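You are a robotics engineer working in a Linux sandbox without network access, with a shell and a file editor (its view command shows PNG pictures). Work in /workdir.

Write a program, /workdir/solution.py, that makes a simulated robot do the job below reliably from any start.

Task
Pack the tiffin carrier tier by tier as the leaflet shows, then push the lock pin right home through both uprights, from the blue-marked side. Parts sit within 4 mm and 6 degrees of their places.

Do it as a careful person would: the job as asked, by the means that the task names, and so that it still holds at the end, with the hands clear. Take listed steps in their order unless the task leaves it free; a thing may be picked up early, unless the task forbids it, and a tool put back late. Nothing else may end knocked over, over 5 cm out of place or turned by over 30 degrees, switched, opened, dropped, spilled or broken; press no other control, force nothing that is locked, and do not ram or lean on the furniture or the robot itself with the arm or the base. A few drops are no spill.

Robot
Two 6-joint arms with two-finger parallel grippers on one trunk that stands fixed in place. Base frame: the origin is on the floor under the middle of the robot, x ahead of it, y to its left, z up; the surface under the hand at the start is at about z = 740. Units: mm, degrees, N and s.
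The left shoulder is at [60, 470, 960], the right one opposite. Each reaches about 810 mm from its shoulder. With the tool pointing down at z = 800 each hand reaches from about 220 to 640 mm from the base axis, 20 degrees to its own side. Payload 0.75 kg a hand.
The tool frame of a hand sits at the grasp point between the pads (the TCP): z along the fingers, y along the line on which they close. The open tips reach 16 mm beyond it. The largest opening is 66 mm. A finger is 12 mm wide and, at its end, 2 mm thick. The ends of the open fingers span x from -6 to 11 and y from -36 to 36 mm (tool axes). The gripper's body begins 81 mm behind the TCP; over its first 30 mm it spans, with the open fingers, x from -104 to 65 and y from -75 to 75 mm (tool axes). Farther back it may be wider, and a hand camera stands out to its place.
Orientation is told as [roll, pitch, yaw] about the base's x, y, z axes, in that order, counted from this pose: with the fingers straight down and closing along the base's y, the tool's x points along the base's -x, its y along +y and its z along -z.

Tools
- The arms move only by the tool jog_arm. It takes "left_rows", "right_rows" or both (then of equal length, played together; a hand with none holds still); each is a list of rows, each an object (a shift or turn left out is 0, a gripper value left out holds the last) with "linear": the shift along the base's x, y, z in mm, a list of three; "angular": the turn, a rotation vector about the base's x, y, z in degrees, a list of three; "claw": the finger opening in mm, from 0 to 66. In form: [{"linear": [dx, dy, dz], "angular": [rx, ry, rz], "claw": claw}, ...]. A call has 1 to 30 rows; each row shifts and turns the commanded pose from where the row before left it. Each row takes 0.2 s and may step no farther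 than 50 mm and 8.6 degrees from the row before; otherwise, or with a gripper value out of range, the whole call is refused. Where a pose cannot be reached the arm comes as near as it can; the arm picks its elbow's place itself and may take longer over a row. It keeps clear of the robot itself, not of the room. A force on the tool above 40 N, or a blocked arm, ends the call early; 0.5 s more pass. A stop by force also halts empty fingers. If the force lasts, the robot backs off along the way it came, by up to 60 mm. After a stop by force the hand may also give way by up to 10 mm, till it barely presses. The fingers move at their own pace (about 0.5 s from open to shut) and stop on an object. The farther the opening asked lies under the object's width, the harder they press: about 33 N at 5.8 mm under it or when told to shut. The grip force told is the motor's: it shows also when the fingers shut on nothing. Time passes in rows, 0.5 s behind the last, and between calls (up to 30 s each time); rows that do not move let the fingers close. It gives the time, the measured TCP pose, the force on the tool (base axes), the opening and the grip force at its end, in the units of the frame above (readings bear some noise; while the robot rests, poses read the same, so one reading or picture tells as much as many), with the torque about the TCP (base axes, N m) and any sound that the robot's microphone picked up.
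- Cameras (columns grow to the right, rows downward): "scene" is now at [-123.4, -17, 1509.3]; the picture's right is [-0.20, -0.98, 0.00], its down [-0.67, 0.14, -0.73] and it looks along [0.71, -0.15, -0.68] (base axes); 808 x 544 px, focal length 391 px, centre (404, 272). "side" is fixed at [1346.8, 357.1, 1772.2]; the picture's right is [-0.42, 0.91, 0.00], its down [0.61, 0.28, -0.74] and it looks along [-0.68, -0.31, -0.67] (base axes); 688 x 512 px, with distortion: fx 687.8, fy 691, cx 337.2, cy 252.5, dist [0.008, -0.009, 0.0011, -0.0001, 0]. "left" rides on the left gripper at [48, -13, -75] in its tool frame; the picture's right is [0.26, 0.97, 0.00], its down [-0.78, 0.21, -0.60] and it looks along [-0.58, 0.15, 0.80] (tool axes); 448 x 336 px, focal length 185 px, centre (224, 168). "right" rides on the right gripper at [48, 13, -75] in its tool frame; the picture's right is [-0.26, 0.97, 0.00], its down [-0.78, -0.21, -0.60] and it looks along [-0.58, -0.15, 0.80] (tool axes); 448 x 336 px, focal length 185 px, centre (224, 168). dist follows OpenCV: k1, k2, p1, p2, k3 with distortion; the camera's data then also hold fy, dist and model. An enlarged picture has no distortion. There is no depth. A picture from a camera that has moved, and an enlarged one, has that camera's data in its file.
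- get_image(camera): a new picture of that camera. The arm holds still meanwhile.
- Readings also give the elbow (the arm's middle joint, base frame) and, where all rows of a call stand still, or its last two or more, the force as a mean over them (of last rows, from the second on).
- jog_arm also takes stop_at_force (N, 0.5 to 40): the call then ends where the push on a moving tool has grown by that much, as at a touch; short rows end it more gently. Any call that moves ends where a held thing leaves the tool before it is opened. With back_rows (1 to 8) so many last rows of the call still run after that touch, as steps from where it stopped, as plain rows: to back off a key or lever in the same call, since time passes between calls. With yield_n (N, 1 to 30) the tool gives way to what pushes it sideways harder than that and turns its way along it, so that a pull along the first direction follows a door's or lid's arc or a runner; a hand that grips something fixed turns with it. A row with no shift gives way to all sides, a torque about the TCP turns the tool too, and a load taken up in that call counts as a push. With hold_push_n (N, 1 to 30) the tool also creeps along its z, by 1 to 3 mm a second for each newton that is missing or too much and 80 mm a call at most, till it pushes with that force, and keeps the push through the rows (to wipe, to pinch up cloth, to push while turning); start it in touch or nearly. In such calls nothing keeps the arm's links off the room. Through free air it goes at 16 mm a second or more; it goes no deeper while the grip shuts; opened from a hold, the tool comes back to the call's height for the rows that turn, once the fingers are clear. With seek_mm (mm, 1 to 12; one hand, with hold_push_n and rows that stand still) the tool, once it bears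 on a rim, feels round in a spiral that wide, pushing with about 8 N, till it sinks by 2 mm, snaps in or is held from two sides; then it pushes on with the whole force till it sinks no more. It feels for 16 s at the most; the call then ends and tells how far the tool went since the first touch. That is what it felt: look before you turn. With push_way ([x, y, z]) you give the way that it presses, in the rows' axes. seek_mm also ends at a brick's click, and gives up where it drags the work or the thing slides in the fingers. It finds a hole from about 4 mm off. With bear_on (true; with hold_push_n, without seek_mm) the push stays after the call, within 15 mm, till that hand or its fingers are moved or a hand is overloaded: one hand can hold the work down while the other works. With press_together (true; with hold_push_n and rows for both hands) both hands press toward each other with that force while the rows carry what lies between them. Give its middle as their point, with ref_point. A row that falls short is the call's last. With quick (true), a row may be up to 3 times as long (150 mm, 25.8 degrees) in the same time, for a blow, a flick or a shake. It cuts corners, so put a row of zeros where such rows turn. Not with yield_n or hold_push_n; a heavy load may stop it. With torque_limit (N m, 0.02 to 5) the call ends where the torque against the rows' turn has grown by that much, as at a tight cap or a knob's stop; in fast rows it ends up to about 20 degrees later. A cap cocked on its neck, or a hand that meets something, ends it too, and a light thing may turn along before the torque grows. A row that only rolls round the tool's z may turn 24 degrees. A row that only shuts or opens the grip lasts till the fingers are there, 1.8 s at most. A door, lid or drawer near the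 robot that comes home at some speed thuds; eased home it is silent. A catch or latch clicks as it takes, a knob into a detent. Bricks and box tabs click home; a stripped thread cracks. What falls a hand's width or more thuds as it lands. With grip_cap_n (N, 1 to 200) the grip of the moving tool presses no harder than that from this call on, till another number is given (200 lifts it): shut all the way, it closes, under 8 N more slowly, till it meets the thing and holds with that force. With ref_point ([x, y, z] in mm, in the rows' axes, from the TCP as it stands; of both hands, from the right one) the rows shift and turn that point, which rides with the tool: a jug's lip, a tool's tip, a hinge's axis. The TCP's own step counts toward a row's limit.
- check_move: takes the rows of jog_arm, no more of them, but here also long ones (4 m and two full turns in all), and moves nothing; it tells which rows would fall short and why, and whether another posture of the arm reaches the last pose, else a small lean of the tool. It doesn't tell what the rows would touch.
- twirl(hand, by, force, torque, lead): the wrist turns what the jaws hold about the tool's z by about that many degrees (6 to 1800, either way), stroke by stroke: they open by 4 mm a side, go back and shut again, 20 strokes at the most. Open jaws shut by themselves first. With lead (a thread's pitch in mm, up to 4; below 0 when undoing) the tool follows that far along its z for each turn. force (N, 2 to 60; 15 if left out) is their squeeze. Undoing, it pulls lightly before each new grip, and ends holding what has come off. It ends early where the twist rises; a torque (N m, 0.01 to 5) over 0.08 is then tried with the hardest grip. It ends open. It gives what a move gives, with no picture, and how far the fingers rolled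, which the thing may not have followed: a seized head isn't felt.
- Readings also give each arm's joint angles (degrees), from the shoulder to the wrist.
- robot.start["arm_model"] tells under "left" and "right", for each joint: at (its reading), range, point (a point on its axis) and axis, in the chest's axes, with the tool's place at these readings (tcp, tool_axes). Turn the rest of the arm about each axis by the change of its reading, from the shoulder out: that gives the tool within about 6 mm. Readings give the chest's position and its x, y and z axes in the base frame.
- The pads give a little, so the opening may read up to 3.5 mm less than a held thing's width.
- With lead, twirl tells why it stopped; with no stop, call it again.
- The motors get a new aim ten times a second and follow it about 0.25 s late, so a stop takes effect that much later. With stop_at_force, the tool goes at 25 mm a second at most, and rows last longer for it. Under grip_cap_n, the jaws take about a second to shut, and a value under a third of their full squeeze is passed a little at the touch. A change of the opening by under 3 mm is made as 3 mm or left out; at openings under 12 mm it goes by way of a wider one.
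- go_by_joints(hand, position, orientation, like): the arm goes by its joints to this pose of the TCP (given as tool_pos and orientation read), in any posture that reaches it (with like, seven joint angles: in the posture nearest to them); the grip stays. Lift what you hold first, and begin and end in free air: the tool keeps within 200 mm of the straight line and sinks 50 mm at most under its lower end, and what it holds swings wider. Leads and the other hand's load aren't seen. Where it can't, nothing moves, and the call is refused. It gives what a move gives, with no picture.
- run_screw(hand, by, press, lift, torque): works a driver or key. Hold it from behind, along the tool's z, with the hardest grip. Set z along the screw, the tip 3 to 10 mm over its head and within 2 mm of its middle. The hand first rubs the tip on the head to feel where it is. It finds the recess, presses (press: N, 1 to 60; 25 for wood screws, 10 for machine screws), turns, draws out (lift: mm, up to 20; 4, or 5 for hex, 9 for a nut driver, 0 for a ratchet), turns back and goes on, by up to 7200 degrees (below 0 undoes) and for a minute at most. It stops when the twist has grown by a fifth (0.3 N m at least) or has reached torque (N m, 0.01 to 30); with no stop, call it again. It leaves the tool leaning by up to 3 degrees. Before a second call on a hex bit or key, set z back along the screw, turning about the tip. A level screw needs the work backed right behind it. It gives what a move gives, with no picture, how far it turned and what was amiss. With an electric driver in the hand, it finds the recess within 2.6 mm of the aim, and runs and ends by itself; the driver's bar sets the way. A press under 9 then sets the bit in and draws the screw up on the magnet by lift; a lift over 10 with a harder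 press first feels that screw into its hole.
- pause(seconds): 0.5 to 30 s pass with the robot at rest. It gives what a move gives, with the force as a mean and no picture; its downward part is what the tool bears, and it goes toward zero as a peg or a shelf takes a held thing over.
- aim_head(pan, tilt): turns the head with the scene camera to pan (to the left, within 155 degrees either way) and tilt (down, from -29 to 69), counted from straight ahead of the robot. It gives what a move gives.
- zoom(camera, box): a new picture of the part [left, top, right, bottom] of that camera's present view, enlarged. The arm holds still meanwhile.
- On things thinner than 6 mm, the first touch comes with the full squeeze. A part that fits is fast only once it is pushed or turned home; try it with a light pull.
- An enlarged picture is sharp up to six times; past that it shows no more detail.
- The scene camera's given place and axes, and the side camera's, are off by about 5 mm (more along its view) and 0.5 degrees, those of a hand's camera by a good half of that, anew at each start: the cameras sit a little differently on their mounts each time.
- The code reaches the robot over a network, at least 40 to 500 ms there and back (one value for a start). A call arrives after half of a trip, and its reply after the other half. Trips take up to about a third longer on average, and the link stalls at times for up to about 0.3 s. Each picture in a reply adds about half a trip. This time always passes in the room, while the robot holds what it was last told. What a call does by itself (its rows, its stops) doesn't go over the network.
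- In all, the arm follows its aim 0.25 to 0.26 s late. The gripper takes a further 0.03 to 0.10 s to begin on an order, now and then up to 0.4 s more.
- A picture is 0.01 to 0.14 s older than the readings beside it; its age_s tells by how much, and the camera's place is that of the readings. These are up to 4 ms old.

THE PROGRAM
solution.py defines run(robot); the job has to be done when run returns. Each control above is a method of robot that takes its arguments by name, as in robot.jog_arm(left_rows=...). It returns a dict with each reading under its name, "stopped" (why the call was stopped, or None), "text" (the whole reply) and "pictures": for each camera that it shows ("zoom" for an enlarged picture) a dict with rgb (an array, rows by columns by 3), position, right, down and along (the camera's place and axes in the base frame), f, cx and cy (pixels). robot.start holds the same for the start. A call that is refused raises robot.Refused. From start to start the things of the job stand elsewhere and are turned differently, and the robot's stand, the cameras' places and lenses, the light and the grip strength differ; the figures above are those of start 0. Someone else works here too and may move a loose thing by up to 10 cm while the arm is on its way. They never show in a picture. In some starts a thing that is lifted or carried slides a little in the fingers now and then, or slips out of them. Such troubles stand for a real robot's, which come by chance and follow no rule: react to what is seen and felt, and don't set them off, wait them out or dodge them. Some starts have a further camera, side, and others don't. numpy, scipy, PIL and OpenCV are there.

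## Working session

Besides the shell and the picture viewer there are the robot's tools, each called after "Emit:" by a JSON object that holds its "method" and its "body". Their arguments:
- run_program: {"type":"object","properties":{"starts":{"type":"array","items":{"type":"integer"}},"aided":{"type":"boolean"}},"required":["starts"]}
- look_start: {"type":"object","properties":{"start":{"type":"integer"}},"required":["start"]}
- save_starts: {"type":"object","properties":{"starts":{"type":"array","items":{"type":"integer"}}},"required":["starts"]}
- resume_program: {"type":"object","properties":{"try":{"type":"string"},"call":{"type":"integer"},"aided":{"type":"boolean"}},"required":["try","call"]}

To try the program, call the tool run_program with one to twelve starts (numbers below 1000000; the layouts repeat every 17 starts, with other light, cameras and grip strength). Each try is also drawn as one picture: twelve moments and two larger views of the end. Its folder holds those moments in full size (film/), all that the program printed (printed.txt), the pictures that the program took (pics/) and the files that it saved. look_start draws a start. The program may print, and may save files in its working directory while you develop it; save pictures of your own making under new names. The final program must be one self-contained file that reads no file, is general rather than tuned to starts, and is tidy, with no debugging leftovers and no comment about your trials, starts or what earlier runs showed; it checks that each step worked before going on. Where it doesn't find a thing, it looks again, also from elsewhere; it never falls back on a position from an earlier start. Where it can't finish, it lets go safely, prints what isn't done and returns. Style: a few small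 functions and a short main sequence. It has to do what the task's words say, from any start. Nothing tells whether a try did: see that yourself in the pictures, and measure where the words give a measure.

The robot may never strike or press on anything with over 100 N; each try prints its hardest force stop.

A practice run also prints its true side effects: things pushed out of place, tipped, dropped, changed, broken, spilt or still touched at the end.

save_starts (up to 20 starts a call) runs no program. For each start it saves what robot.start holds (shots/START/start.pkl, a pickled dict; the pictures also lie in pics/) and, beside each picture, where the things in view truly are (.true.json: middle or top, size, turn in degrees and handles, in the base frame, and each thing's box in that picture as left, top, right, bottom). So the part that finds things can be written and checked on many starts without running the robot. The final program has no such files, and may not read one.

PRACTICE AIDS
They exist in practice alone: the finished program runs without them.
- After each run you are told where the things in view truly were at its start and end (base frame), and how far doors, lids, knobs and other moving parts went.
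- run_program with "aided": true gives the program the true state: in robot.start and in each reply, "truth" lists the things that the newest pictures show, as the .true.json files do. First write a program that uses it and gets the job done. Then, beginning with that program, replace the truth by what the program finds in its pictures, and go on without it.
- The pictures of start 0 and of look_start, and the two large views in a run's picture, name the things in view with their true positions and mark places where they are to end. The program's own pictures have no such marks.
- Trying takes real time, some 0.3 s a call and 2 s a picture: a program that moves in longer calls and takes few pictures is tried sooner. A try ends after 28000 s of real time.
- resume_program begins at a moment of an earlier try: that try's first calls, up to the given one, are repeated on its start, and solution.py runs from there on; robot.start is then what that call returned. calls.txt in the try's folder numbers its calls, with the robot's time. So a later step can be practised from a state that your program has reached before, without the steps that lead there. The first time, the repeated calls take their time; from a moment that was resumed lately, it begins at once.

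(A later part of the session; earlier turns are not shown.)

```bash
cd /workdir; ls; wc -l src/*; cat src/a_geometry.py
```

```text
__pycache__
bak
build.sh
core.py
dev
mont.py
pics
runs
shots
solution.py
src
start0
tab.py
  323 src/a_geometry.py
  319 src/b_vision.py
  195 src/c_arm.py
  170 src/d_cell.py
  514 src/e_task.py
 1521 total
"""Pack the tiffin carrier tier by tier and lock it with its pin.

Parts are found by colour and measured by fitting their edges in the pictures.
One Kalman filter holds their poses together with the errors of the arms and
cameras, so every close look also corrects the reach. Units: mm and degrees.
"""
from collections import namedtuple
from functools import lru_cache
from itertools import product

import cv2
import numpy as np
from numpy.linalg import inv, norm, solve
from scipy.spatial import ConvexHull
from scipy.spatial.transform import Rotation

TABLE = 740.0
DOWN = np.diag([-1.0, 1.0, -1.0, 1.0])


class Trouble(Exception):
    """A step did not work out, but may after a new look."""


class Stuck(Exception):
    """The job cannot be finished."""


# ---------------------------------------------------------------------- poses

def poses(twists):
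    """4x4 poses from rows of a shift and a rotation vector."""
    twists = np.asarray(twists, float)
    out = np.zeros(twists.shape[:-1] + (4, 4))
    spin = Rotation.from_rotvec(np.radians(twists[..., 3:]).reshape(-1, 3))
    out[..., :3, :3] = spin.as_matrix().reshape(out[..., :3, :3].shape)
    out[..., :3, 3] = twists[..., :3]
    out[..., 3, 3] = 1
    return out


def pose(x=0, y=0, z=0, rx=0, ry=0, rz=0):
    out = np.eye(4)
    out[:3, :3] = cv2.Rodrigues(np.radians([float(rx), float(ry), float(rz)]))[0]
    out[:3, 3] = x, y, z
    return out


def twist(start, end):
    """The shift and rotation vector from one pose to another, in the axes of the first."""
    step = inv(start) @ end
    return np.r_[step[:3, 3], np.degrees(Rotation.from_matrix(step[:3, :3]).as_rotvec())]


def apply(frames, points):
    return points @ np.swapaxes(frames[..., :3, :3], -1, -2) + frames[..., None, :3, 3]


def position(frame):
    return frame[:3, 3]


def apart(frames, other):
    """The level distance between poses."""
    return norm(frames[..., :2, 3] - other[:2, 3], axis=-1)


def heading(frames):
    return np.degrees(np.arctan2(frames[..., 1, 0], frames[..., 0, 0]))


def level(frame, z):
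    """The pose set upright at that height."""
    return pose(*position(frame)[:2], z, rz=heading(frame))


def between(start, end, step):
    """Poses on the straight way, about step mm apart, without the start."""
    way = twist(start, end)
    count = int(max(norm(way[:3]) / step, 3 * norm(way[3:]) / step)) + 1
    return start @ poses(np.linspace(0, 1, count + 1)[1:, None] * way)


def circle(radius, z, count):
    angle = np.arange(count) * 2 * np.pi / count
    return np.c_[radius * np.cos(angle), radius * np.sin(angle), np.full(count, z)]


# --------------------------------------------------------------------- shapes

class Shape:
    """Edge samples to look for in pictures, and convex blocks that hide things and take up room."""

    def __init__(self):
        self.samples, self.blocks = [], []

    def line(self, start, end, count, radius=0):
        """A straight edge or, with a radius, the two outlines of a cylinder about it."""
        way = np.subtract(end, start)
        for share, side in product((np.arange(count) + 0.5) / count, {radius, -radius}):
            self.samples.append(np.r_[start + share * way, way / norm(way), side])

    def ring(self, radius, z, count, bead=0):
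        """A round edge or, with a bead, the outer outline of a tube of that radius along it."""
        self.samples += [(x, y, z, -y / radius, x / radius, 0, bead) for x, y, _ in circle(radius, z, count)]

    def cuboid(self, xs, ys, zs):
        self.blocks.append(list(product(xs, ys, zs)))

    def drum(self, *rims):
        self.blocks.append(np.vstack([circle(radius, z, 20) for radius, z in rims]))

    def wall(self, inner, outer, zs):
        piece = np.array(list(product((inner + 0.3, outer - 0.4), (-7, 7), zs)))
        self.blocks += [apply(pose(rz=angle), piece) for angle in range(0, 360, 12)]

    def finish(self, placed=np.eye(4)):
        samples = np.array(self.samples).reshape(-1, 7)
        self.points = apply(placed, samples[:, :3])
        self.tangents = samples[:, 3:6] @ placed[:3, :3].T
        self.radii = samples[:, 6:]
        self.blocks = [apply(placed, np.array(block, float)) for block in self.blocks]
        faces = [np.unique(ConvexHull(block).equations.round(4), axis=0) for block in self.blocks]
        self.faces = np.vstack(faces).astype(np.float32)
        self.first_faces = np.cumsum([0] + [len(f) for f in faces[:-1]])
        self.corners = np.vstack(self.blocks)
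        self.size, self.radius = norm(self.corners, axis=1).max(), norm(self.corners[:, :2], axis=1).max()
        return self

    def edges(self, eye):
        """The edge samples as they lie for an eye at that place."""
        sight = eye - self.points
        sight -= self.tangents * (sight * self.tangents).sum(1, keepdims=True)
        distance = norm(sight, axis=1, keepdims=True)
        sight, sine = sight / distance, np.clip(self.radii / distance, -1, 1)
        return self.points + self.radii * (np.cross(self.tangents, sight) * np.sqrt(1 - sine ** 2) + sight * sine)

    def heights(self, points):
        return points.astype(np.float32) @ self.faces[:, :3].T + self.faces[:, 3]

    def distance(self, points):
        """The least distance of the points from the blocks, negative inside."""
        if not len(points):
            return np.inf
        return np.maximum.reduceat(self.heights(points), self.first_faces, 1).min()

    def hides(self, points, eye):
        near, far = self.heights(points) + 0.35, self.heights(eye) + 0.35
        with np.errstate(all='ignore'):
            crossing = near / (near - far)
        enter = np.maximum.reduceat(np.where(near > 0, np.where(far > 0, 2, crossing), 0), self.first_faces, 1)
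        leave = np.minimum.reduceat(np.where((far > 0) & (near <= 0), crossing, 1), self.first_faces, 1)
        return (enter < leave).any(1)


UPRIGHT_X, UPRIGHT_TOP, HOLE_Z = 69.0, 179.0, 164.2
TIER_HEIGHT, FLOOR_Z, BOX_KNOB_Y = 48.0, 6.0, 25.8
PIN_HEAD, PIN_TIP = 13.0, 169.0
FINGER_X, FINGER_Z = 2.5, 16.4


def frame_shape():
    """The blue upright stands on the +x side."""
    shape = Shape()
    for radius, z in ((64, 3.7), (61, 8.5), (57.8, 8.5), (57, 3.7)):
        shape.ring(radius, z, 48)
    shape.drum((64, 0), (64, 3.7))
    shape.wall(57.8, 61, (3, 8.5))
    for end, side in product((1, -1), (1, -1)):
        faces = (end * (UPRIGHT_X - 1.5), end * (UPRIGHT_X + 1.5))
        outline = ((side * 9, 0), (side * 9, 171.5), (side * 4.2, UPRIGHT_TOP), (0, UPRIGHT_TOP))
        for x in faces:
            shape.line((x, side * 9, 10), (x, side * 9, 171), 28)
            shape.line((x, *outline[1]), (x, *outline[2]), 4)
            shape.line((x, *outline[2]), (x, *outline[3]), 2)
            shape.line((x, side * 4.25, HOLE_Z - 4.25), (x, side * 4.25, HOLE_Z + 4.25), 4)
            shape.line((x, -4.25, HOLE_Z + side * 4.25), (x, 4.25, HOLE_Z + side * 4.25), 4)
        shape.blocks.append([(x, y, z) for x in faces for y, z in outline + ((-side, 0),)])
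    return shape.finish()


def tier_shape(dividers):
    """The forks and the first divider lie along x."""
    shape = Shape()
    for radius, z, count in ((60, TIER_HEIGHT, 72), (57.9, TIER_HEIGHT, 72), (60, 4.8, 48), (57, FLOOR_Z, 48)):
        shape.ring(radius, z, count)
    shape.line((0, 0, 5), (0, 0, TIER_HEIGHT), 8, radius=60)
    shape.drum((55, 0), (58, FLOOR_Z))
    shape.wall(57.9, 60, (4.8, TIER_HEIGHT))
    for angle in dividers:
        for side in (0.8, -0.8):
            shape.line(*apply(pose(rz=angle), np.array([(-56, side, 20), (56, side, 20)])), 20)
        shape.blocks.append(apply(pose(rz=angle), np.array(list(product((-57, 57), (-0.8, 0.8), (0, 20))))))
    for end, side in product((1, -1), (1, -1)):
        for y in (side * 10.2, side * 13.8):
            shape.line((end * 60, y, 38), (end * 76, y, 38), 5)
            shape.line((end * 60, y, 26), (end * 76, y, 26), 3)
            shape.line((end * 76, y, 26), (end * 76, y, 38), 3)
        shape.cuboid((end * 59, end * 76), (side * 10.2, side * 13.8), (26, 38))
    return shape.finish()


def with_knob(shape, foot, bulge, top):
    """Add a knob with these three rims, each a radius and a height."""
    for rim in (foot, bulge, top):
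        shape.ring(*rim, int(bulge[0] * 2))
    shape.line((0, 0, foot[1]), (0, 0, bulge[1]), 5, radius=(foot[0] + bulge[0]) / 2)
    shape.drum(foot, bulge, top)
    return shape.finish()


def box_shape():
    """The knob stands on the z axis and the round side faces +y."""
    shape = Shape()
    angle = np.radians(np.linspace(3, 177, 13))
    outline = np.c_[55 * np.cos(angle), 55 * np.sin(angle) - BOX_KNOB_Y]
    for z, share in ((21, 4), (17.8, 2), (3.5, 1)):
        for i in range(len(outline)):
            shape.line((*outline[i - 1], z), (*outline[i], z), share if i else 8 * share)
    shape.blocks.append([(*corner, z) for corner in outline for z in (3.5, 21)])
    return with_knob(shape, (6.45, 21), (7.4, 31.7), (6, 34))


def pot_shape():
    shape = Shape()
    for radius, z, count in ((20.9, 20.9, 48), (21, 17.9, 32), (20.8, 3.3, 16)):
        shape.ring(radius, z, count)
    shape.line((0, 0, 4), (0, 0, 18), 4, radius=20.9)
    shape.drum((20.8, 3.3), (21, 20.9))
    return with_knob(shape, (6.45, 20.9), (7.45, 31.8), (6, 34))


def lid_shape():
    shape = Shape()
    shape.ring(60, 6, 96, bead=0.8)
    shape.drum((54, 0), (60.6, 5.3), (60.3, 6.6))
    return with_knob(shape, (11.7, 7), (13.2, 23), (11.9, 26))


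def pin_shape():
    """The middle of the head is the origin and the tip lies on the +x side."""
    shape = Shape()
    shape.line((0, 0, PIN_HEAD), (0, 0, PIN_TIP - 6), 40, radius=2.9)
    shape.line((0, 0, 3 - PIN_HEAD), (0, 0, PIN_HEAD - 3), 10, radius=12)
    for radius, z, count in ((9, -PIN_HEAD, 24), (9, PIN_HEAD, 24), (1, PIN_TIP, 8)):
        shape.ring(radius, z, count)
    shape.drum((9, -PIN_HEAD), (12, 3 - PIN_HEAD), (12, PIN_HEAD - 3), (9, PIN_HEAD))
    shape.drum((2.9, PIN_HEAD), (2.9, PIN_TIP - 6), (1, PIN_TIP))
    return shape.finish(pose(ry=90))


@lru_cache(maxsize=None)
def hand_shape(opening, fingers_only=False):
    """The gripper in its tool frame; the edge samples outline the fingertips for its own camera."""
    shape = Shape()
    for side in (1, -1):
        front, back = (np.array([x, side * opening / 2, FINGER_Z]) for x in (5.25, -5.25))
        shape.line(front, front + (5.3, side * 15.1, -30), 16)
        shape.line(back, back + (-10.5, side * 2.8, -30), 16)
        shape.line(front, back, 5)
        sections = ((5.5, FINGER_Z, (0, 2)), (28.5, -48, (4, 27)), (28.5, -58, (5, 27)), (20, -74, (5, 27)))
        shape.blocks.append([(end * x, side * (opening / 2 + y), z)
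                             for x, z, ys in sections for y in ys for end in (1, -1)])
    if not fingers_only:
        shape.cuboid((-24, 24), (-75, 75), (-101, -73))
        shape.cuboid((20, 63), (-24, 24), (-98, -72))
        shape.cuboid((-113, -25), (-23, 23), (-140, -88))
        shape.cuboid((-40, 34), (-40, 40), (-235, -96))
    return shape.finish(pose(x=FINGER_X))


@lru_cache(maxsize=None)
def forearm_shape():
    shape = Shape()
    shape.cuboid((-40, 340), (-48, 48), (-48, 48))
    return shape.finish()


# ---------------------------------------------------------------------- parts

def grip_at(point, roll, tilt, depth):
    """The tool pose that has the point between its pads, so far up from the fingertips."""
    return pose(*point, rz=roll) @ pose(ry=tilt) @ DOWN @ pose(-FINGER_X, 0, depth - FINGER_Z)


def knob_grips(z):
    """Tool poses in the part's frame, each with how awkward it is."""
    return [(grip_at((0, 0, z), roll, tilt, 5.5 - abs(tilt) / 15), (tilt / 20) ** 2)
            for roll in range(0, 360, 15) for tilt in (0, 12, -12, 24, -24, 35, -35, 45, -45)]


def wall_grips():
    return [(pose(rz=middle + aside) @ grip_at((59, 0, 36), roll, tilt, 11), (tilt / 10) ** 2 + (aside / 30) ** 2)
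            for middle, aside, roll, tilt in product((90, -90), range(-40, 41, 10), (90, -90), (0, 10, -10, 20, -20))]


def upright_grips():
    return [(grip_at((x, 0, 156), roll, tilt, 8 + abs(tilt) / 5), (tilt / 20) ** 2)
            for x, roll, tilt in product((UPRIGHT_X, -UPRIGHT_X), (90, -90), range(-45, 46, 15))]


def pin_grips():
    return [(grip_at((-3, 0, 0), roll, tilt, 4.5 - abs(tilt) / 15), (tilt / 15) ** 2 + (roll > 0))
            for roll, tilt in product((0, 180), range(-30, 31, 10))]


# Colours are logarithms relative to the table's: brightness, red over green, blue over green.
# The blob is the radius and the height of the coloured patch; width is what the fingers close on.
# Freedom tells which of the three shifts and three turns make a difference to a part.
Kind = namedtuple('Kind', 'name count shape colour blob headings freedom grips width')
PALE = (0.3, -0.15, 0.3)
ANY, ROUND, FLAT = np.ones(6), np.array([1, 1, 1, 1, 1, 0.01]), np.array([1, 1, 0.05, 0.02, 0.02, 1])
EVERY_30, EVERY_90 = range(0, 360, 30), range(0, 360, 90)
FRAME = Kind('frame', 1, frame_shape(), PALE, (58, 4), range(0, 180, 15), ANY, upright_grips(), 3)
GREEN = Kind('green tier', 1, tier_shape([0]), (-0.38, -0.68, 0.04), (62, 36), range(0, 180, 30), ANY, wall_grips(), 2)
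YELLOW = GREEN._replace(name='yellow tier', shape=tier_shape([0, 90]), colour=(-0.25, 0.02, -0.65))
RED = GREEN._replace(name='red tier', colour=(-0.75, 0.73, 0.18))
LID = Kind('lid', 1, lid_shape(), PALE, (58, 14), EVERY_90, ROUND, knob_grips(17), 26)
RICE = Kind('rice box', 2, box_shape(), PALE, (30, 26), EVERY_30, ANY, knob_grips(29), 15)
CURRY = RICE._replace(name='curry box', colour=(-0.31, 0.29, -0.49))
POT = Kind('chutney pot', 4, pot_shape(), (-0.46, -0.48, -0.42), (21, 26), EVERY_90, ROUND, knob_grips(29), 15)
PIN = Kind('lock pin', 1, pin_shape(), (-0.48, -0.66, 0.84), (13, 21), EVERY_30, np.roll(ROUND, -2), pin_grips(), 24)
KINDS = (FRAME, GREEN, YELLOW, RED, LID, CURRY, RICE, POT, PIN)
```

```bash
cd /workdir; cat src/b_vision.py
```

```text
# --------------------------------------------------------------------- vision

Fit = namedtuple('Fit', 'pose score count weight pull')
CHANNELS = np.float32([[1 / 3, 1 / 3, 1 / 3], [0.9, -0.9, 0], [0.45, 0.45, -0.9]]).T
RANDOM = np.random.default_rng(0)


def camera_pose(data):
    left, _, right = np.linalg.svd(np.c_[data['right'], data['down'], data['along']])
    out = pose(*data['position'])
    out[:3, :3] = left @ right
    return out


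class Picture:
    """A picture with its contrast-normalised gradients. Points are given in the camera's frame."""

    def __init__(self, data):
        self.rgb = np.asarray(data['rgb'], np.float32)
        self.focal, self.centre = data['f'], np.array([data['cx'], data['cy']])
        self.size = np.array(self.rgb.shape[1::-1])
        image = cv2.GaussianBlur(self.rgb, (0, 0), 1.0) @ CHANNELS
        level = 8 * (cv2.GaussianBlur(image[..., 0], (0, 0), 5) + 0.3 * image[..., 0].mean() + 1)[..., None]
        self.gradient = cv2.Sobel(image, -1, 1, 0) / level, cv2.Sobel(image, -1, 0, 1) / level
        self.pyramid = []

    def project(self, points):
        return points[..., :2] / np.maximum(points[..., 2:], 1) * self.focal + self.centre

    def sample(self, image, points):
        """An image of this picture's size, read where the points show; zero outside."""
        return cv2.remap(image, (self.project(points) - 0.5).astype(np.float32), None, cv2.INTER_LINEAR)

    def outline(self, shape, frame):
        image = np.zeros(self.rgb.shape[:2], np.uint8)
        for block in shape.blocks:
            pixels = np.clip(self.project(apply(frame, block)), -9000, 9000).astype(np.int32)
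            cv2.fillConvexPoly(image, cv2.convexHull(pixels), 1)
        return image

    def across(self, frame, points, tangents):
        """The pixels of edge samples and the edge normals there."""
        pixels = self.project(apply(frame, points))
        along = self.project(apply(frame, points + 0.1 * tangents)) - pixels
        return pixels, along[..., ::-1] * (-1, 1) / (norm(along, axis=-1, keepdims=True) + 1e-9)

    def edge_map(self, level):
        """Edge evidence in eight directions, at the size halved so many times."""
        if not self.pyramid:
            angles = np.arange(8, dtype=np.float32) * np.pi / 8
            slopes = np.dstack([norm(self.gradient[0] * np.cos(a) + self.gradient[1] * np.sin(a), axis=2)
                                for a in angles])
            top = slopes.max(2, keepdims=True)
            evidence = (slopes / (top + 1e-6)) ** 8 * top ** 2 / (top ** 2 + 0.025 ** 2)
            for _ in range(5):
                near, far = (cv2.GaussianBlur(evidence, (0, 0), blur) for blur in (1.2, 4))
                self.pyramid.append(near - 0.6 * far)
                evidence = cv2.pyrDown(evidence)
        return self.pyramid[level]

    def evidence(self, pixels, normals, level):
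        edges = self.edge_map(level)
        pixels = np.clip(pixels / 2 ** level, 0, np.array(edges.shape[1::-1]) - 1).astype(int)
        direction = np.round(np.arctan2(normals[..., 1], normals[..., 0]) * 8 / np.pi).astype(int) % 8
        return edges[pixels[..., 1], pixels[..., 0], direction].mean(-1)

    def nearest_edges(self, pixels, normals, reach):
        """How far along each normal an edge lies, and how well it agrees (0 to 1)."""
        steps = np.arange(-int(2.5 * reach + 2), int(2.5 * reach + 2) + 1)
        slope = 0
        for aside in (-2, 0, 2):
            row = pixels + aside * normals[:, ::-1] * (1, -1) - 0.5
            grid = (row[:, None] + steps[:, None] * normals[:, None]).astype(np.float32)
            for gradient, part in zip(self.gradient, normals.T):
                slope = slope + cv2.remap(gradient, grid, None, cv2.INTER_LINEAR) * part[:, None, None] / 3
        slope = norm(slope, axis=2)
        before, here, after = slope[:, :-2], slope[:, 1:-1], slope[:, 2:]
        offset = steps[1:-1] + np.clip(0.5 * (before - after) / (before - 2 * here + after - 1e-9), -0.5, 0.5)
        weight = (here >= before) * (here > after) * here ** 2 / (here ** 2 + 0.02 ** 2)
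        weight *= np.exp(-0.5 * (offset / reach) ** 2)
        best = np.arange(len(pixels)), weight.argmax(1)
        return offset[best], weight[best]


def visible(picture, shape, frame, blockers):
    """The samples of a shape that show in the picture; blockers are pairs of shape and pose."""
    points = shape.edges(position(inv(frame)))
    seen = apply(frame, points)
    pixels = picture.project(seen)
    shown = np.flatnonzero((seen[:, 2] > 15) & (pixels > 3).all(1) & (pixels < picture.size - 3).all(1))
    for blocker, place in blockers:
        rays = seen[shown] / norm(seen[shown], axis=1, keepdims=True)
        if (norm(np.cross(rays, position(place)), axis=1) < blocker.size).any():
            shown = shown[~blocker.hides(apply(inv(place), seen[shown]), position(inv(place)))]
    return points[shown], shape.tangents[shown]


def search(picture, points, tangents, start, spread):
    """Cross-entropy search, coarse to fine, for the pose at which the samples lie on edges."""
    root = np.linalg.cholesky(spread)
    some = RANDOM.permutation(len(points))[:160]
    points, tangents = points[some], tangents[some]
    moved = picture.project(apply(start @ poses(root.T), points)) - picture.project(apply(start, points))
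    coarsest = int(np.clip(np.log2(np.sqrt((moved ** 2).sum((0, 2)).mean()) / 3.5), 0, 4))
    mean, cov = np.zeros(6), np.eye(6)
    for level in np.repeat(np.arange(coarsest, -1, -1), 3):
        normals = picture.across(start @ pose(*root @ mean), points, tangents)[1]
        tries = RANDOM.multivariate_normal(mean, cov, 600)
        score = picture.evidence(picture.project(apply(start @ poses(tries @ root.T), points)), normals, level)
        best = tries[np.argsort(0.005 * abs(score.max()) * (tries ** 2).sum(1) - score)[:30]]
        mean, cov = best.mean(0), 1.6 * np.cov(best.T) + 0.05 * cov
    return start @ pose(*root @ mean)


def spin(picture, points, tangents, start, reach):
    """The pose turned about its own z, within reach, so that most samples lie on edges."""
    frames = start @ poses(np.arange(-reach, reach, 0.7)[:, None] * np.eye(6)[5])
    return frames[picture.evidence(*picture.across(frames, points, tangents), 1).argmax()]


def refine(picture, points, tangents, frame, start, spread):
    """Gauss-Newton steps on the distances to the nearest edges. Edges that tell the heading weigh in the score."""
    for reach in (3, 2.5, 2, 1.5, 1.5, 1.5):
        pixels, normals = picture.across(frame, points, tangents)
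        offset, weight = picture.nearest_edges(pixels, normals, reach)
        nudged = picture.project(apply(frame @ poses(0.01 * np.eye(6)), points))
        slope = ((nudged - pixels) * normals).sum(2) / 0.01
        scale = picture.focal / apply(frame, points)[:, 2]
        trust = weight * min(0.2, 30 / len(points)) / (0.5 ** 2 + (0.15 * scale) ** 2)
        turning = np.average(weight, weights=slope[5] ** 2 + 1e-3)
        score = min(weight.mean(), (weight.mean() + turning) / 2)
        fit = Fit(frame, score, len(points), slope * trust @ slope.T, slope * trust @ offset)
        frame = frame @ pose(*solve(fit.weight + inv(spread), fit.pull - solve(spread, twist(start, frame))))
    return fit


def fit_floor(frame):
    """The spread that is left in the best of fits: most along the line of sight, where only size tells."""
    sight = np.r_[0.01 * position(inv(frame)), 0, 0, 0]
    return np.diag(np.square(np.repeat((0.25, 0.15), 3))) + np.outer(sight, sight)


def fit_shape(picture, shape, start, spread, blockers, solid=True):
    """The best of the fits from the expected pose, from a search around it and from a sweep of the heading."""
    def samples(frame):
        return visible(picture, shape, frame, blockers + [(shape, frame)] * solid)

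    def better(fit, frame):
        shown = samples(frame)
        other = refine(picture, *shown, frame, start, spread) if len(shown[0]) >= 25 else fit
        return other if other.score > fit.score else fit

    best = better(Fit(start, 0, 0, None, None), start)
    if best.count and (best.score < 0.7 or np.trace(spread - fit_floor(start)) > 12):
        best = better(best, search(picture, *samples(start), start, spread))
    if best.count and spread[5, 5] > 9 and len(samples(best.pose)[0]):
        best = better(best, spin(picture, *samples(best.pose), best.pose, 3 * np.sqrt(spread[5, 5])))
    return best


class TableView:
    """A picture as the table would look from straight above, with the outlines of some known parts."""

    PITCH = 3.0
    GRID = np.dstack(np.meshgrid(np.arange(190, 961, PITCH), np.arange(-690, 691, PITCH), indexing='ij'))

    def __init__(self, picture, camera, parts):
        self.picture, self.camera = picture, camera
        self.outlines = {part: picture.outline(part.shape, inv(camera) @ part.pose()) for part in parts}
        colours = self.sample(picture.rgb, 0)[(abs(self.GRID - (490, 0)) < (200, 500)).all(2)]
        colours = np.log(colours[colours.any(1)] + 8)
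        warm_first = np.argsort(colours[:, 2] - colours[:, 0])
        self.wood = np.median(colours[warm_first[len(colours) // 7:len(colours) // 2]], axis=0)

    def sample(self, image, height):
        points = np.dstack([self.GRID, np.full(self.GRID.shape[:2], TABLE + height)])
        return self.picture.sample(image, apply(inv(self.camera), points))

    def covered(self, parts, height=0, margin=9):
        image = sum((self.outlines.get(part, 0) for part in parts), np.zeros(self.picture.rgb.shape[:2], np.uint8))
        return cv2.dilate(self.sample(image, height), np.ones((2 * int(margin / self.PITCH) + 1,) * 2)) > 0

    def colours(self, height):
        red, green, blue = np.moveaxis(np.log(self.sample(self.picture.rgb, height) + 8) - self.wood, 2, 0)
        return np.dstack([(red + green + blue) / 3, red - green, blue - green])

    def blobs(self, kind, raised):
        """Points on patches of the kind's colour and size, outside the known parts, the likeliest first."""
        radius, height = kind.blob[0], kind.blob[1] + raised
        slack = (0.25, 0.09, 0.12) if kind.colour == PALE else (0.6, 0.2, 0.25)
        like = np.exp(-0.5 * (((self.colours(height) - kind.colour) / slack) ** 2).sum(2))
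        like *= ~self.covered(self.outlines, height, margin=3)
        near, far = (cv2.GaussianBlur(like, (0, 0), share * radius / self.PITCH) for share in (0.7, 1.3))
        score = near - far
        peaks = (score == cv2.dilate(score, np.ones((7, 7)))) & (score > 0.015) & (self.GRID[..., 0] < 800)
        for place in self.GRID[peaks][np.argsort(-score[peaks])]:
            for _ in range(3):
                weight = (like > 0.3) * (norm(self.GRID - place, axis=2) < 1.5 * radius) + 1e-9 * near
                place = np.average(self.GRID, axis=(0, 1), weights=weight)
            yield np.r_[place, TABLE + height]

    def tones(self):
        """Brightness, red over green and blue over red on the table's plane."""
        light, red, blue = np.moveaxis(cv2.medianBlur(self.colours(0).astype(np.float32), 3), 2, 0)
        return light, red, blue - red

    def cells(self, points):
        index = np.round((points[..., :2] - self.GRID[0, 0]) / self.PITCH).astype(int)
        return tuple(np.moveaxis(np.clip(index, 0, np.array(self.GRID.shape[:2]) - 1), -1, 0))

    def room(self, lifted, points):
        """For each grid point, how far the bare table reaches around it, without the lifted parts and up to the points."""
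        light, red, cool = self.tones()
        bare = (light > -0.85) & (abs(red) < 0.25) & (cool > -0.43) & (cool < 0.32 + 0.3 * np.maximum(light, 0))
        bare &= cv2.morphologyEx(light, cv2.MORPH_GRADIENT, np.ones((3, 3))) < 0.3
        bare = cv2.medianBlur((bare | self.covered(lifted)).astype(np.uint8), 3)
        taken = np.zeros_like(bare)
        taken[self.cells(points)] = taken[[0, -1]] = taken[:, [0, -1]] = 1
        bare[cv2.dilate(taken, np.ones((5, 5))) > 0] = 0
        return cv2.distanceTransform(bare, cv2.DIST_L2, 5) * self.PITCH

    def fences(self):
        """Points on a wall along the foot of the tall white things at the back, such as the leaflet."""
        light, _, cool = self.tones()
        white = np.uint8((light > -0.2) & (cool > 0.28) & (self.GRID[..., 0] > 640) & ~self.covered(self.outlines))
        for operation, size in ((cv2.MORPH_CLOSE, (3, 31)), (cv2.MORPH_OPEN, (15, 15))):
            white = cv2.morphologyEx(white, operation, np.ones(size))
        labels = cv2.connectedComponents(white)[1]
        tall = (np.isin(labels, labels[-30:]) & (labels > 0)).astype(np.uint8)
        foot = self.GRID[tall > cv2.erode(tall, np.ones((3, 3)))][::4]
        return np.array([(*place, TABLE + z) for place in foot for z in range(20, 261, 30)]).reshape(-1, 3)


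# ----------------------------------------------------------------- estimation

class Belief:
    """A Kalman filter over small corrections, six numbers to a key."""

    def __init__(self):
        self.slots, self.mean, self.cov = {}, np.zeros(0), np.zeros((0, 0))

    def __getitem__(self, key):
        return self.mean[self.slots[key]]

    def reset(self, key, spread):
        if key not in self.slots:
            self.slots[key] = slice(len(self.mean), len(self.mean) + 6)
            self.mean, self.cov = np.pad(self.mean, (0, 6)), np.pad(self.cov, (0, 6))
        self.drift(key, spread, keep=0)

    def drift(self, key, spread, keep=1.0):
        slot = self.slots[key]
        self.mean[slot] *= keep
        self.cov[slot] *= keep
        self.cov[:, slot] *= keep
        self.cov[slot, slot] += np.diag(np.square(spread))

    def slope(self, predict, keys):
        """How the predicted pose changes with each number of the state."""
        middle, slope = predict(), np.zeros((6, len(self.mean)))
        for key in set(keys):
            for i in range(self.slots[key].start, self.slots[key].stop):
                self.mean[i] += 0.01
                slope[:, i] = twist(middle, predict()) / 0.01
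                self.mean[i] -= 0.01
        return slope

    def spread(self, predict, keys):
        slope = self.slope(predict, keys)
        return slope @ self.cov @ slope.T

    def update(self, predict, keys, fit):
        """Take in a fit of the predicted pose."""
        damping = inv(np.eye(6) + fit.weight @ fit_floor(fit.pose))
        weight, pull = damping @ fit.weight, damping @ fit.pull
        prior = self.mean.copy()
        for _ in range(2):
            slope = self.slope(predict, keys)
            gain = self.cov @ slope.T @ inv(np.eye(6) + weight @ slope @ self.cov @ slope.T)
            miss = slope @ (self.mean - prior) - twist(fit.pose, predict())
            self.mean = prior + gain @ (weight @ miss + pull)
        self.cov = self.cov - gain @ weight @ slope @ self.cov
        self.cov = (self.cov + self.cov.T) / 2


class Part:
    """A part that lies loose (no holder), is in a hand, or is packed on another part."""

    def __init__(self, kind, belief):
        self.kind, self.shape, self.belief = kind, kind.shape, belief
        self.holder, self.anchor, self.known, self.moves = None, np.eye(4), False, 0

    def set(self, frame, spread, holder=None):
        self.holder, self.known = holder, True
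        self.anchor = inv(holder.pose()) @ frame if holder else frame
        self.belief.reset(self, spread * self.freedom())

    def lose(self):
        self.holder, self.known = None, False

    def loosen(self, shift, turn):
        self.belief.drift(self, np.repeat((shift, turn), 3) * self.freedom())

    def root(self):
        """The part that this one is packed into in the end, or itself."""
        return self.holder.root() if isinstance(self.holder, Part) else self

    def freedom(self):
        """The frame stays flat on the table, and so does all that is packed into it."""
        return self.kind.freedom * (FLAT if self.root().kind is FRAME and not self.root().holder else ANY)

    def pose(self):
        frame = self.anchor @ pose(*self.belief[self])
        return self.holder.pose() @ frame if self.holder else frame

    def keys(self):
        return [self] + (self.holder.keys() if self.holder else [])
```

```bash
cd /workdir; cat src/c_arm.py src/d_cell.py
```

```text
# ----------------------------------------------------------- arms and cameras

UPPER_ARM, FOREARM, WRIST = np.array([59.55, 0, 300]), 300.0, 199.7
FRICTION = np.array([0.33, 0.7, 0.45, 0.15, 0.15, 0.35])
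FLEX = np.array([1.2, 1.2, 1.2, 0.3, 0.3, 0.3])


def links(shoulder, joints):
    """The frames of the upper arm, forearm and wrist, and of the tool."""
    upper = pose(*shoulder, rz=joints[0]) @ pose(ry=joints[1])
    fore = upper @ pose(*UPPER_ARM, ry=joints[2] - 90)
    wrist = fore @ pose(FOREARM, rx=joints[3]) @ pose(ry=joints[4])
    return upper, fore, wrist, wrist @ pose(rx=joints[5]) @ pose(WRIST, ry=90)


def joints_for(shoulder, tools):
    """The joint angles for one tool pose or many; not a number where out of reach."""
    x, y, z = np.moveaxis(tools[..., :3, 3] - WRIST * tools[..., :3, 2] - shoulder, -1, 0)
    upper = norm(UPPER_ARM)
    with np.errstate(invalid='ignore'):
        bend = np.arccos((x * x + y * y + z * z - upper ** 2 - FOREARM ** 2) / (2 * upper * FOREARM))
    rise = np.arctan2(z, np.hypot(x, y)) + np.arctan2(FOREARM * np.sin(bend), upper + FOREARM * np.cos(bend))
    swing, pitch, kink = np.arctan2(y, x), bend - rise, np.arctan2(UPPER_ARM[0], UPPER_ARM[2])
    fore = Rotation.from_euler('ZY', np.nan_to_num(np.stack([swing, pitch], -1)).reshape(-1, 2)).as_matrix()
    hand = np.swapaxes(fore.reshape(tools[..., :3, :3].shape), -1, -2) @ tools[..., :3, :3]
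    return np.degrees(np.stack([swing, np.pi / 2 - kink - rise, bend + kink,
                                np.arctan2(hand[..., 1, 2], -hand[..., 2, 2]),
                                np.arccos(np.clip(hand[..., 0, 2], -1, 1)),
                                np.arctan2(hand[..., 0, 1], -hand[..., 0, 0])], -1))


def strain(joints, reserve=1.0):
    """How awkward a posture is; infinite near the joints' limits, a stretched elbow or a straight wrist."""
    low = np.array([-120, -80, 20, -110, 12, -173]) + reserve * np.array([0, 0, 14, 20, 10, 8])
    high = np.array([120, 68, 160, 110, 124, 173]) - reserve * np.array([0, 3, 10, 20, 6, 8])
    _, _, elbow, fore, _, roll = np.moveaxis(joints, -1, 0)
    cost = (np.maximum(60 - elbow, 0) / 15) ** 2 + (fore / 45) ** 2 + (roll / 160) ** 4
    return np.where(((joints > low) & (joints < high)).all(-1), cost, np.inf)


class Camera:
    """The head camera, or the one that rides on an arm."""

    def __init__(self, name, data, belief, arm=None):
        self.name, self.belief, self.arm = name, belief, arm
        self.lens = Picture(data)
        self.mount = inv(arm.reading) @ camera_pose(data) if arm else camera_pose(data)
        belief.reset(self, (2, 2, 3, 0.25, 0.25, 0.25) if arm else (4, 4, 7, 0.4, 0.4, 0.4))

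    def pose(self):
        frame = self.mount @ pose(*self.belief[self])
        return self.arm.pose() @ frame if self.arm else frame

    def keys(self):
        return [self] + (self.arm.keys() if self.arm else [])

    def zoom(self, robot, low, high):
        """An enlarged picture that covers this box of pixels as far as it is in view."""
        size = self.lens.size
        low, high = np.clip(low, 0, size), np.clip(high, 0, size)
        half = size / 2 * np.clip(((high - low) / size).max(), 1 / 6, 0.99)
        middle = np.clip((low + high) / 2, half, size - half)
        box = np.r_[middle - half, middle + half].round(2).tolist()
        data = robot.zoom(camera=self.name, box=box)['pictures']['zoom']
        if self.arm:
            self.arm.note(camera_pose(data) @ inv(self.mount))
        return Picture(data)


class Arm:
    """An arm that is aimed past its sag and friction. Its poses are true ones, as far as they are known."""

    def __init__(self, hand, robot, belief):
        self.hand, self.robot, self.belief = hand, robot, belief
        self.side = 1 if hand == 'left' else -1
        self.shoulder = np.array(robot.start['chest position']) + (60, 470 * self.side, 0)
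        self.base, self.offsets, self.flex = self.keys()
        belief.reset(self.base, (4, 4, 4, 0.4, 0.4, 0.4))
        belief.reset(self.offsets, (0.6, 0.6, 0.7, 2.2, 2.2, 2.2))
        belief.reset(self.flex, FLEX)
        self.read(robot.start)
        self.restart()
        self.camera = Camera(hand, robot.start['pictures'][hand], belief, self)
        self.calibrated, self.origin = False, None

    def keys(self):
        return [(self.hand, name) for name in ('base', 'offsets', 'flex')]

    def read(self, reply):
        tool = pose(*reply[self.hand + '_tool_pos'])
        tool[:3, :3] = Rotation.from_euler('xyz', reply[self.hand + '_orientation'], degrees=True).as_matrix()
        self.note(tool @ DOWN)
        self.opening = reply[self.hand + '_grip_width']

    def note(self, reading):
        self.reading = reading
        slack = np.linspace(0, 1.5, 4)[:, None] * (self.shoulder - position(reading)) / 700
        options = joints_for(self.shoulder, poses(np.pad(slack, ((0, 0), (0, 3)))) @ reading)
        self.joints = options[np.isfinite(options).all(1).argmax()]

    def restart(self):
        """Take the robot's command to be the one that holds the arm where it is."""
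        self.aim = links(self.shoulder, self.joints - self.sag(self.joints))[-1]
        self.way, self.trim = np.zeros(6), np.zeros(6)

    def sag(self, joints):
        upper, fore, wrist, tool = (frame[:3, :3] for frame in links(self.shoulder, joints))
        upper_load, fore_load, tool_load = np.cross([upper @ UPPER_ARM / 300, fore[:, 0], tool[:, 2]], (0, 0, -1))
        return np.array([0, upper[:, 1] @ (0.9 * upper_load + 0.62 * fore_load + 0.2 * tool_load),
                         fore[:, 1] @ (0.55 * fore_load + 0.2 * tool_load),
                         0.5 * fore[:, 0] @ tool_load, 0.35 * wrist[:, 1] @ tool_load, 0])

    def stand(self):
        return pose(*self.shoulder) @ pose(*self.belief[self.base])

    def pose_at(self, joints):
        return self.stand() @ links(np.zeros(3), joints + self.belief[self.offsets])[-1] @ pose(*self.belief[self.flex])

    def pose(self):
        return self.pose_at(self.joints)

    def joints_at(self, tools):
        tools = inv(self.stand()) @ tools @ inv(pose(*self.belief[self.flex]))
        return joints_for(np.zeros(3), tools) - self.belief[self.offsets]

    def strain(self, tools, reserve=1.0):
        return strain(self.joints_at(tools), reserve)

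    def within_reach(self, tool, reserve):
        """The tool pose, leaned towards the shoulder as far as need be."""
        x, y, _ = self.shoulder - position(tool)
        leans = poses(np.arange(40)[:, None] * np.array([0, 0, 0, -y, x, 0]) / np.hypot(x, y))
        leaned = pose(*position(tool)) @ leans @ pose(*-position(tool)) @ tool
        return leaned[np.isfinite(self.strain(leaned, reserve)).argmax()]

    def fingers(self):
        return hand_shape(round(self.opening), True)

    def shapes(self):
        """The gripper and the forearm, each with its pose."""
        return [(hand_shape(round(self.opening)), self.pose()), (forearm_shape(), links(self.shoulder, self.joints)[1])]

    def send(self, rows):
        for first in range(0, len(rows), 30):
            reply = self.robot.jog_arm(**{self.hand + '_rows': rows[first:first + 30]})
            self.read(reply)
            if reply['stopped'] or 'short by' in reply['text']:
                self.read(self.robot.pause(seconds=0.5))
                self.restart()
                raise Trouble('the %s arm was stopped: %s' % (self.hand, reply['stopped'] or 'out of reach'))

    def follow(self, path, free=True):
        """Go through these postures, one to a row. In free air, learn from what is missed."""
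        rows, last, start = [], self.joints, self.joints
        for joints in path:
            moved = abs(joints - last) > 0.06
            self.way, last = np.where(moved, np.sign(joints - last), self.way), np.where(moved, joints, last)
            aim = links(self.shoulder, joints - self.sag(joints) + FRICTION * self.way + self.trim)[-1]
            step = (twist(self.aim, aim).reshape(2, 3) @ self.aim[:3, :3].T)
            count = int(max(norm(step, axis=1) / (48, 8.3))) + 1
            rows += [{'linear': (step[0] / count).tolist(), 'angular': (step[1] / count).tolist()}] * count
            self.aim = aim
        self.send(rows)
        if free:
            self.trim = np.clip(self.trim + 0.6 * (path[-1] - self.joints), -2, 2)
        keep = np.exp(-norm(self.joints - start) / 60)
        self.belief.drift(self.flex, FLEX * np.sqrt(1 - keep ** 2), keep)

    def move(self, goal, step=10, free=True):
        """Take the tool straight to a pose; it leans where it could not get there otherwise."""
        path = self.joints_at(np.array([self.within_reach(tool, 0.2) for tool in between(self.pose(), goal, step)]))
        if np.isinf(strain(path[-1], reserve=0)) or not np.isfinite(path).all():
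            raise Trouble('the %s arm cannot reach that far' % self.hand)
        self.follow(path, free)

    def miss(self, goal, points=np.zeros((1, 3)), way=np.zeros(3)):
        """How far these points of the tool frame are from their goal; along the way it counts little."""
        gaps = apply(self.pose(), points) - apply(goal, points)
        return norm(gaps - 0.75 * np.outer(gaps @ way, way), axis=1).max()

    def settle(self, goal, tolerance, points=np.zeros((1, 3)), way=np.zeros(3)):
        for _ in range(4):
            if self.miss(goal, points, way) > tolerance:
                self.move(goal, step=8)

    def claw(self, opening):
        self.send([{'claw': float(opening)}, {}, {}])


def joint_path(start, end):
    """Postures a row apart, slowing down towards the end."""
    count = int(1.4 * (abs(end - start) / (3.5, 3, 4, 6, 6, 7)).max()) + 1
    return end + (start - end) * np.linspace(1, 0, count + 1)[1:, None] ** 1.4


# -------------------------------------------------------------------- looking

FAIR_FIT, GOOD_FIT, SURE_FIT = 0.5, 0.58, 0.7


class Cell:
    """The robot and all that it knows about the table."""

    def __init__(self, robot):
        self.robot, self.belief = robot, Belief()
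        self.arms = [Arm(hand, robot, self.belief) for hand in ('left', 'right')]
        robot.aim_head(pan=0, tilt=50)
        self.head = Camera('scene', robot.get_image(camera='scene')['pictures']['scene'], self.belief)
        self.stock = [Part(kind, self.belief) for kind in KINDS for _ in range(kind.count)]
        self.frame, self.fences, self.view, self.stale = self.stock[0], np.zeros((0, 3)), None, True

    def known(self, *kinds):
        return [part for part in self.stock if part.root().known and any(part.kind is kind for kind in kinds or KINDS)]

    def missing(self, kind):
        return [part for part in self.stock if part.kind is kind and not part.known]

    def packed(self, *kinds):
        return [part for kind in kinds for part in self.stock if part.kind is kind and part.root() is not part]

    def held(self, arm=None):
        return next((part for part in self.stock if part.holder in ([arm] if arm else self.arms)), None)

    def blockers(self, camera, part):
        shapes = [(other.shape, other.pose()) for other in self.known() if other is not part]
        for arm in self.arms:
            shapes += [(arm.fingers(), arm.pose())] if arm is camera.arm else arm.shapes()
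        return [(shape, inv(camera.pose()) @ place) for shape, place in shapes]

    def relation(self, camera, part):
        """The part's pose before the camera, and the keys that it depends on."""
        return lambda: inv(camera.pose()) @ part.pose(), camera.keys() + part.keys()

    def spread(self, camera, part):
        predict, keys = self.relation(camera, part)
        return self.belief.spread(predict, keys) + fit_floor(predict()) + 0.15 * np.eye(6)

    def picture(self, camera, parts):
        """An enlarged picture of wherever these parts may be."""
        pixels = []
        for part in parts:
            root = np.linalg.cholesky(self.spread(camera, part))
            frames = inv(camera.pose()) @ part.pose() @ poses(2.5 * np.r_[root.T, -root.T])
            pixels.append(camera.lens.project(apply(frames, part.shape.corners)).reshape(-1, 2))
        pixels = np.vstack(pixels)
        return camera.zoom(self.robot, pixels.min(0) - 4, pixels.max(0) + 4)

    def fit(self, camera, picture, part, wider=0):
        spread = self.spread(camera, part) + np.diag(np.square(wider * part.freedom()))
        return fit_shape(picture, part.shape, inv(camera.pose()) @ part.pose(), spread, self.blockers(camera, part))

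    def measure(self, camera, picture, part):
        """Update a part from a picture: True if it is seen, False if it is not there, None if hidden."""
        predict, keys = self.relation(camera, part)
        fit = self.fit(camera, picture, part)
        shown = fit.count
        if shown < 30:
            return None
        for wider in (6, 0, 9):
            if fit.score < GOOD_FIT:
                other = self.fit(camera, picture, part, wider)
                fit = other if other.score > fit.score + 0.01 * wider else fit
        change = twist(predict(), fit.pose)
        jumped = change @ solve(self.spread(camera, part), change) > 30
        if fit.score < (GOOD_FIT if jumped else FAIR_FIT):
            return False if shown >= 60 else None
        if jumped:
            part.root().loosen(6, 6)
        self.belief.update(predict, keys, fit)
        return True

    def look(self, camera, *parts):
        picture = self.picture(camera, parts)
        return [self.measure(camera, picture, part) for part in parts]

    def calibrate(self, arm):
        """Find how a hand's camera sits, from its picture of the fingertips."""
        def predict():
            return inv(arm.camera.pose()) @ arm.pose()

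        pixels = arm.camera.lens.project(apply(predict(), arm.fingers().points))
        picture = arm.camera.zoom(self.robot, pixels.min(0) - 15, pixels.max(0) + 15)
        fit = fit_shape(picture, arm.fingers(), predict(), self.belief.spread(predict, [arm.camera]), [], solid=False)
        if fit.score > SURE_FIT:
            self.belief.update(predict, [arm.camera], fit)
            arm.calibrated = True

    def find(self, camera, part, places, tilts):
        """Try to find a missing part about one of these places on a line of sight, turned any way."""
        kind = part.kind
        middle = apply(inv(camera.pose()), places[-1:] + (0, 0, 0.4 * kind.shape.corners[:, 2].max()))[0]
        pixel, half = camera.lens.project(middle), 0.8 * (kind.shape.size + 40) * camera.lens.focal / middle[2]
        picture, best = camera.zoom(self.robot, pixel - half, pixel + half), None
        for tilt, place in product(tilts, places):
            spread = np.array([13, 13, 4 + tilt / 3, tilt, tilt, 90 / len(kind.headings)])
            for angle in kind.headings:
                part.set(pose(*place, rz=angle), spread)
                fit = self.fit(camera, picture, part)
                if fit.count >= 60 and fit.score > (best[0].score + 0.002 * tilt if best else GOOD_FIT):
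                    best = fit, place, spread
            if best and best[0].score > SURE_FIT:
                break
        part.lose()
        twins = [other for other in self.known() if other.kind.width == kind.width]
        if not best or any(norm(twist(camera.pose() @ best[0].pose, other.pose())[:3]) < 15 for other in twins):
            return False
        fit, place, spread = best
        part.set(level(camera.pose() @ fit.pose, place[2]), spread)
        self.belief.update(*self.relation(camera, part), fit)
        if kind is FRAME:
            self.face_blue(camera, picture)
        return True

    def face_blue(self, camera, picture):
        """Turn the frame's axes so that +x is the blue-marked side."""
        band = np.array([list(product([UPRIGHT_X], range(-6, 7, 2), range(140, 155, 2)))], float)
        blues = []
        for angle in (0, 180):
            points = apply(inv(camera.pose()) @ self.frame.pose() @ pose(rz=angle), band)
            red, _, blue = picture.sample(picture.rgb, points)[0].T
            blues.append(np.log((blue + 8) / (red + 8)).mean())
        if blues[1] > blues[0]:
            self.frame.set(self.frame.pose() @ pose(rz=180), 3)
            self.measure(camera, picture, self.frame)

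    def places(self, camera, kind, spot, thorough):
        """Where a part may stand whose patch shows at that spot: on the table or, if thorough, on other things."""
        ray = position(camera.pose()) - spot
        rest = np.r_[spot[:2], TABLE + (0 if kind is FRAME else 18 if kind is PIN else 5)]
        if not thorough:
            return rest[None]
        if kind is FRAME:
            return rest + np.outer((0, -30, -60, 30), ray * (1, 1, 0) / ray[2])
        top = 5 + (TIER_HEIGHT - 5) * len(self.packed(GREEN, YELLOW, RED))
        stacked = rest + np.outer((max(top - 42, 0), top, 150), ray / ray[2])
        near = [place for place in stacked for frame in self.known(FRAME) if apart(pose(*place), frame.pose()) < 100]
        return np.array([rest, rest + 25 * ray / ray[2], *near])

    def find_all(self, camera, picture, kind, thorough=False):
        """Try the likeliest patches of the kind's colour; whether all of its parts are known then."""
        top = self.packed(GREEN, YELLOW, RED)[-1:] if kind is FRAME else []
        view = TableView(picture, camera.pose(), self.known(kind) if thorough else self.known())
        misses = 0
        for spot in view.blobs(top[0].kind, top[0].pose()[2, 3] - TABLE) if top else view.blobs(kind, 0):
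            if not self.missing(kind) or misses == 4:
                break
            places = self.places(camera, kind, spot, thorough)
            misses += not self.find(camera, self.missing(kind)[0], places, (2, 7, 20) if thorough else (2, 7))
        return not self.missing(kind)

    def overview(self, camera):
        return Picture(self.robot.get_image(camera=camera.name)['pictures'][camera.name])

    def survey(self):
        """Check the parts that lie loose, and look for those that are missing."""
        for part in self.known():
            if not part.holder and self.look(self.head, part) == [False]:
                part.lose()
        picture = self.overview(self.head)
        for kind in filter(self.missing, KINDS):
            self.find_all(self.head, picture, kind)
        self.view = TableView(picture, self.head.pose(), self.known())
        self.fences, self.stale = self.view.fences(), False
```

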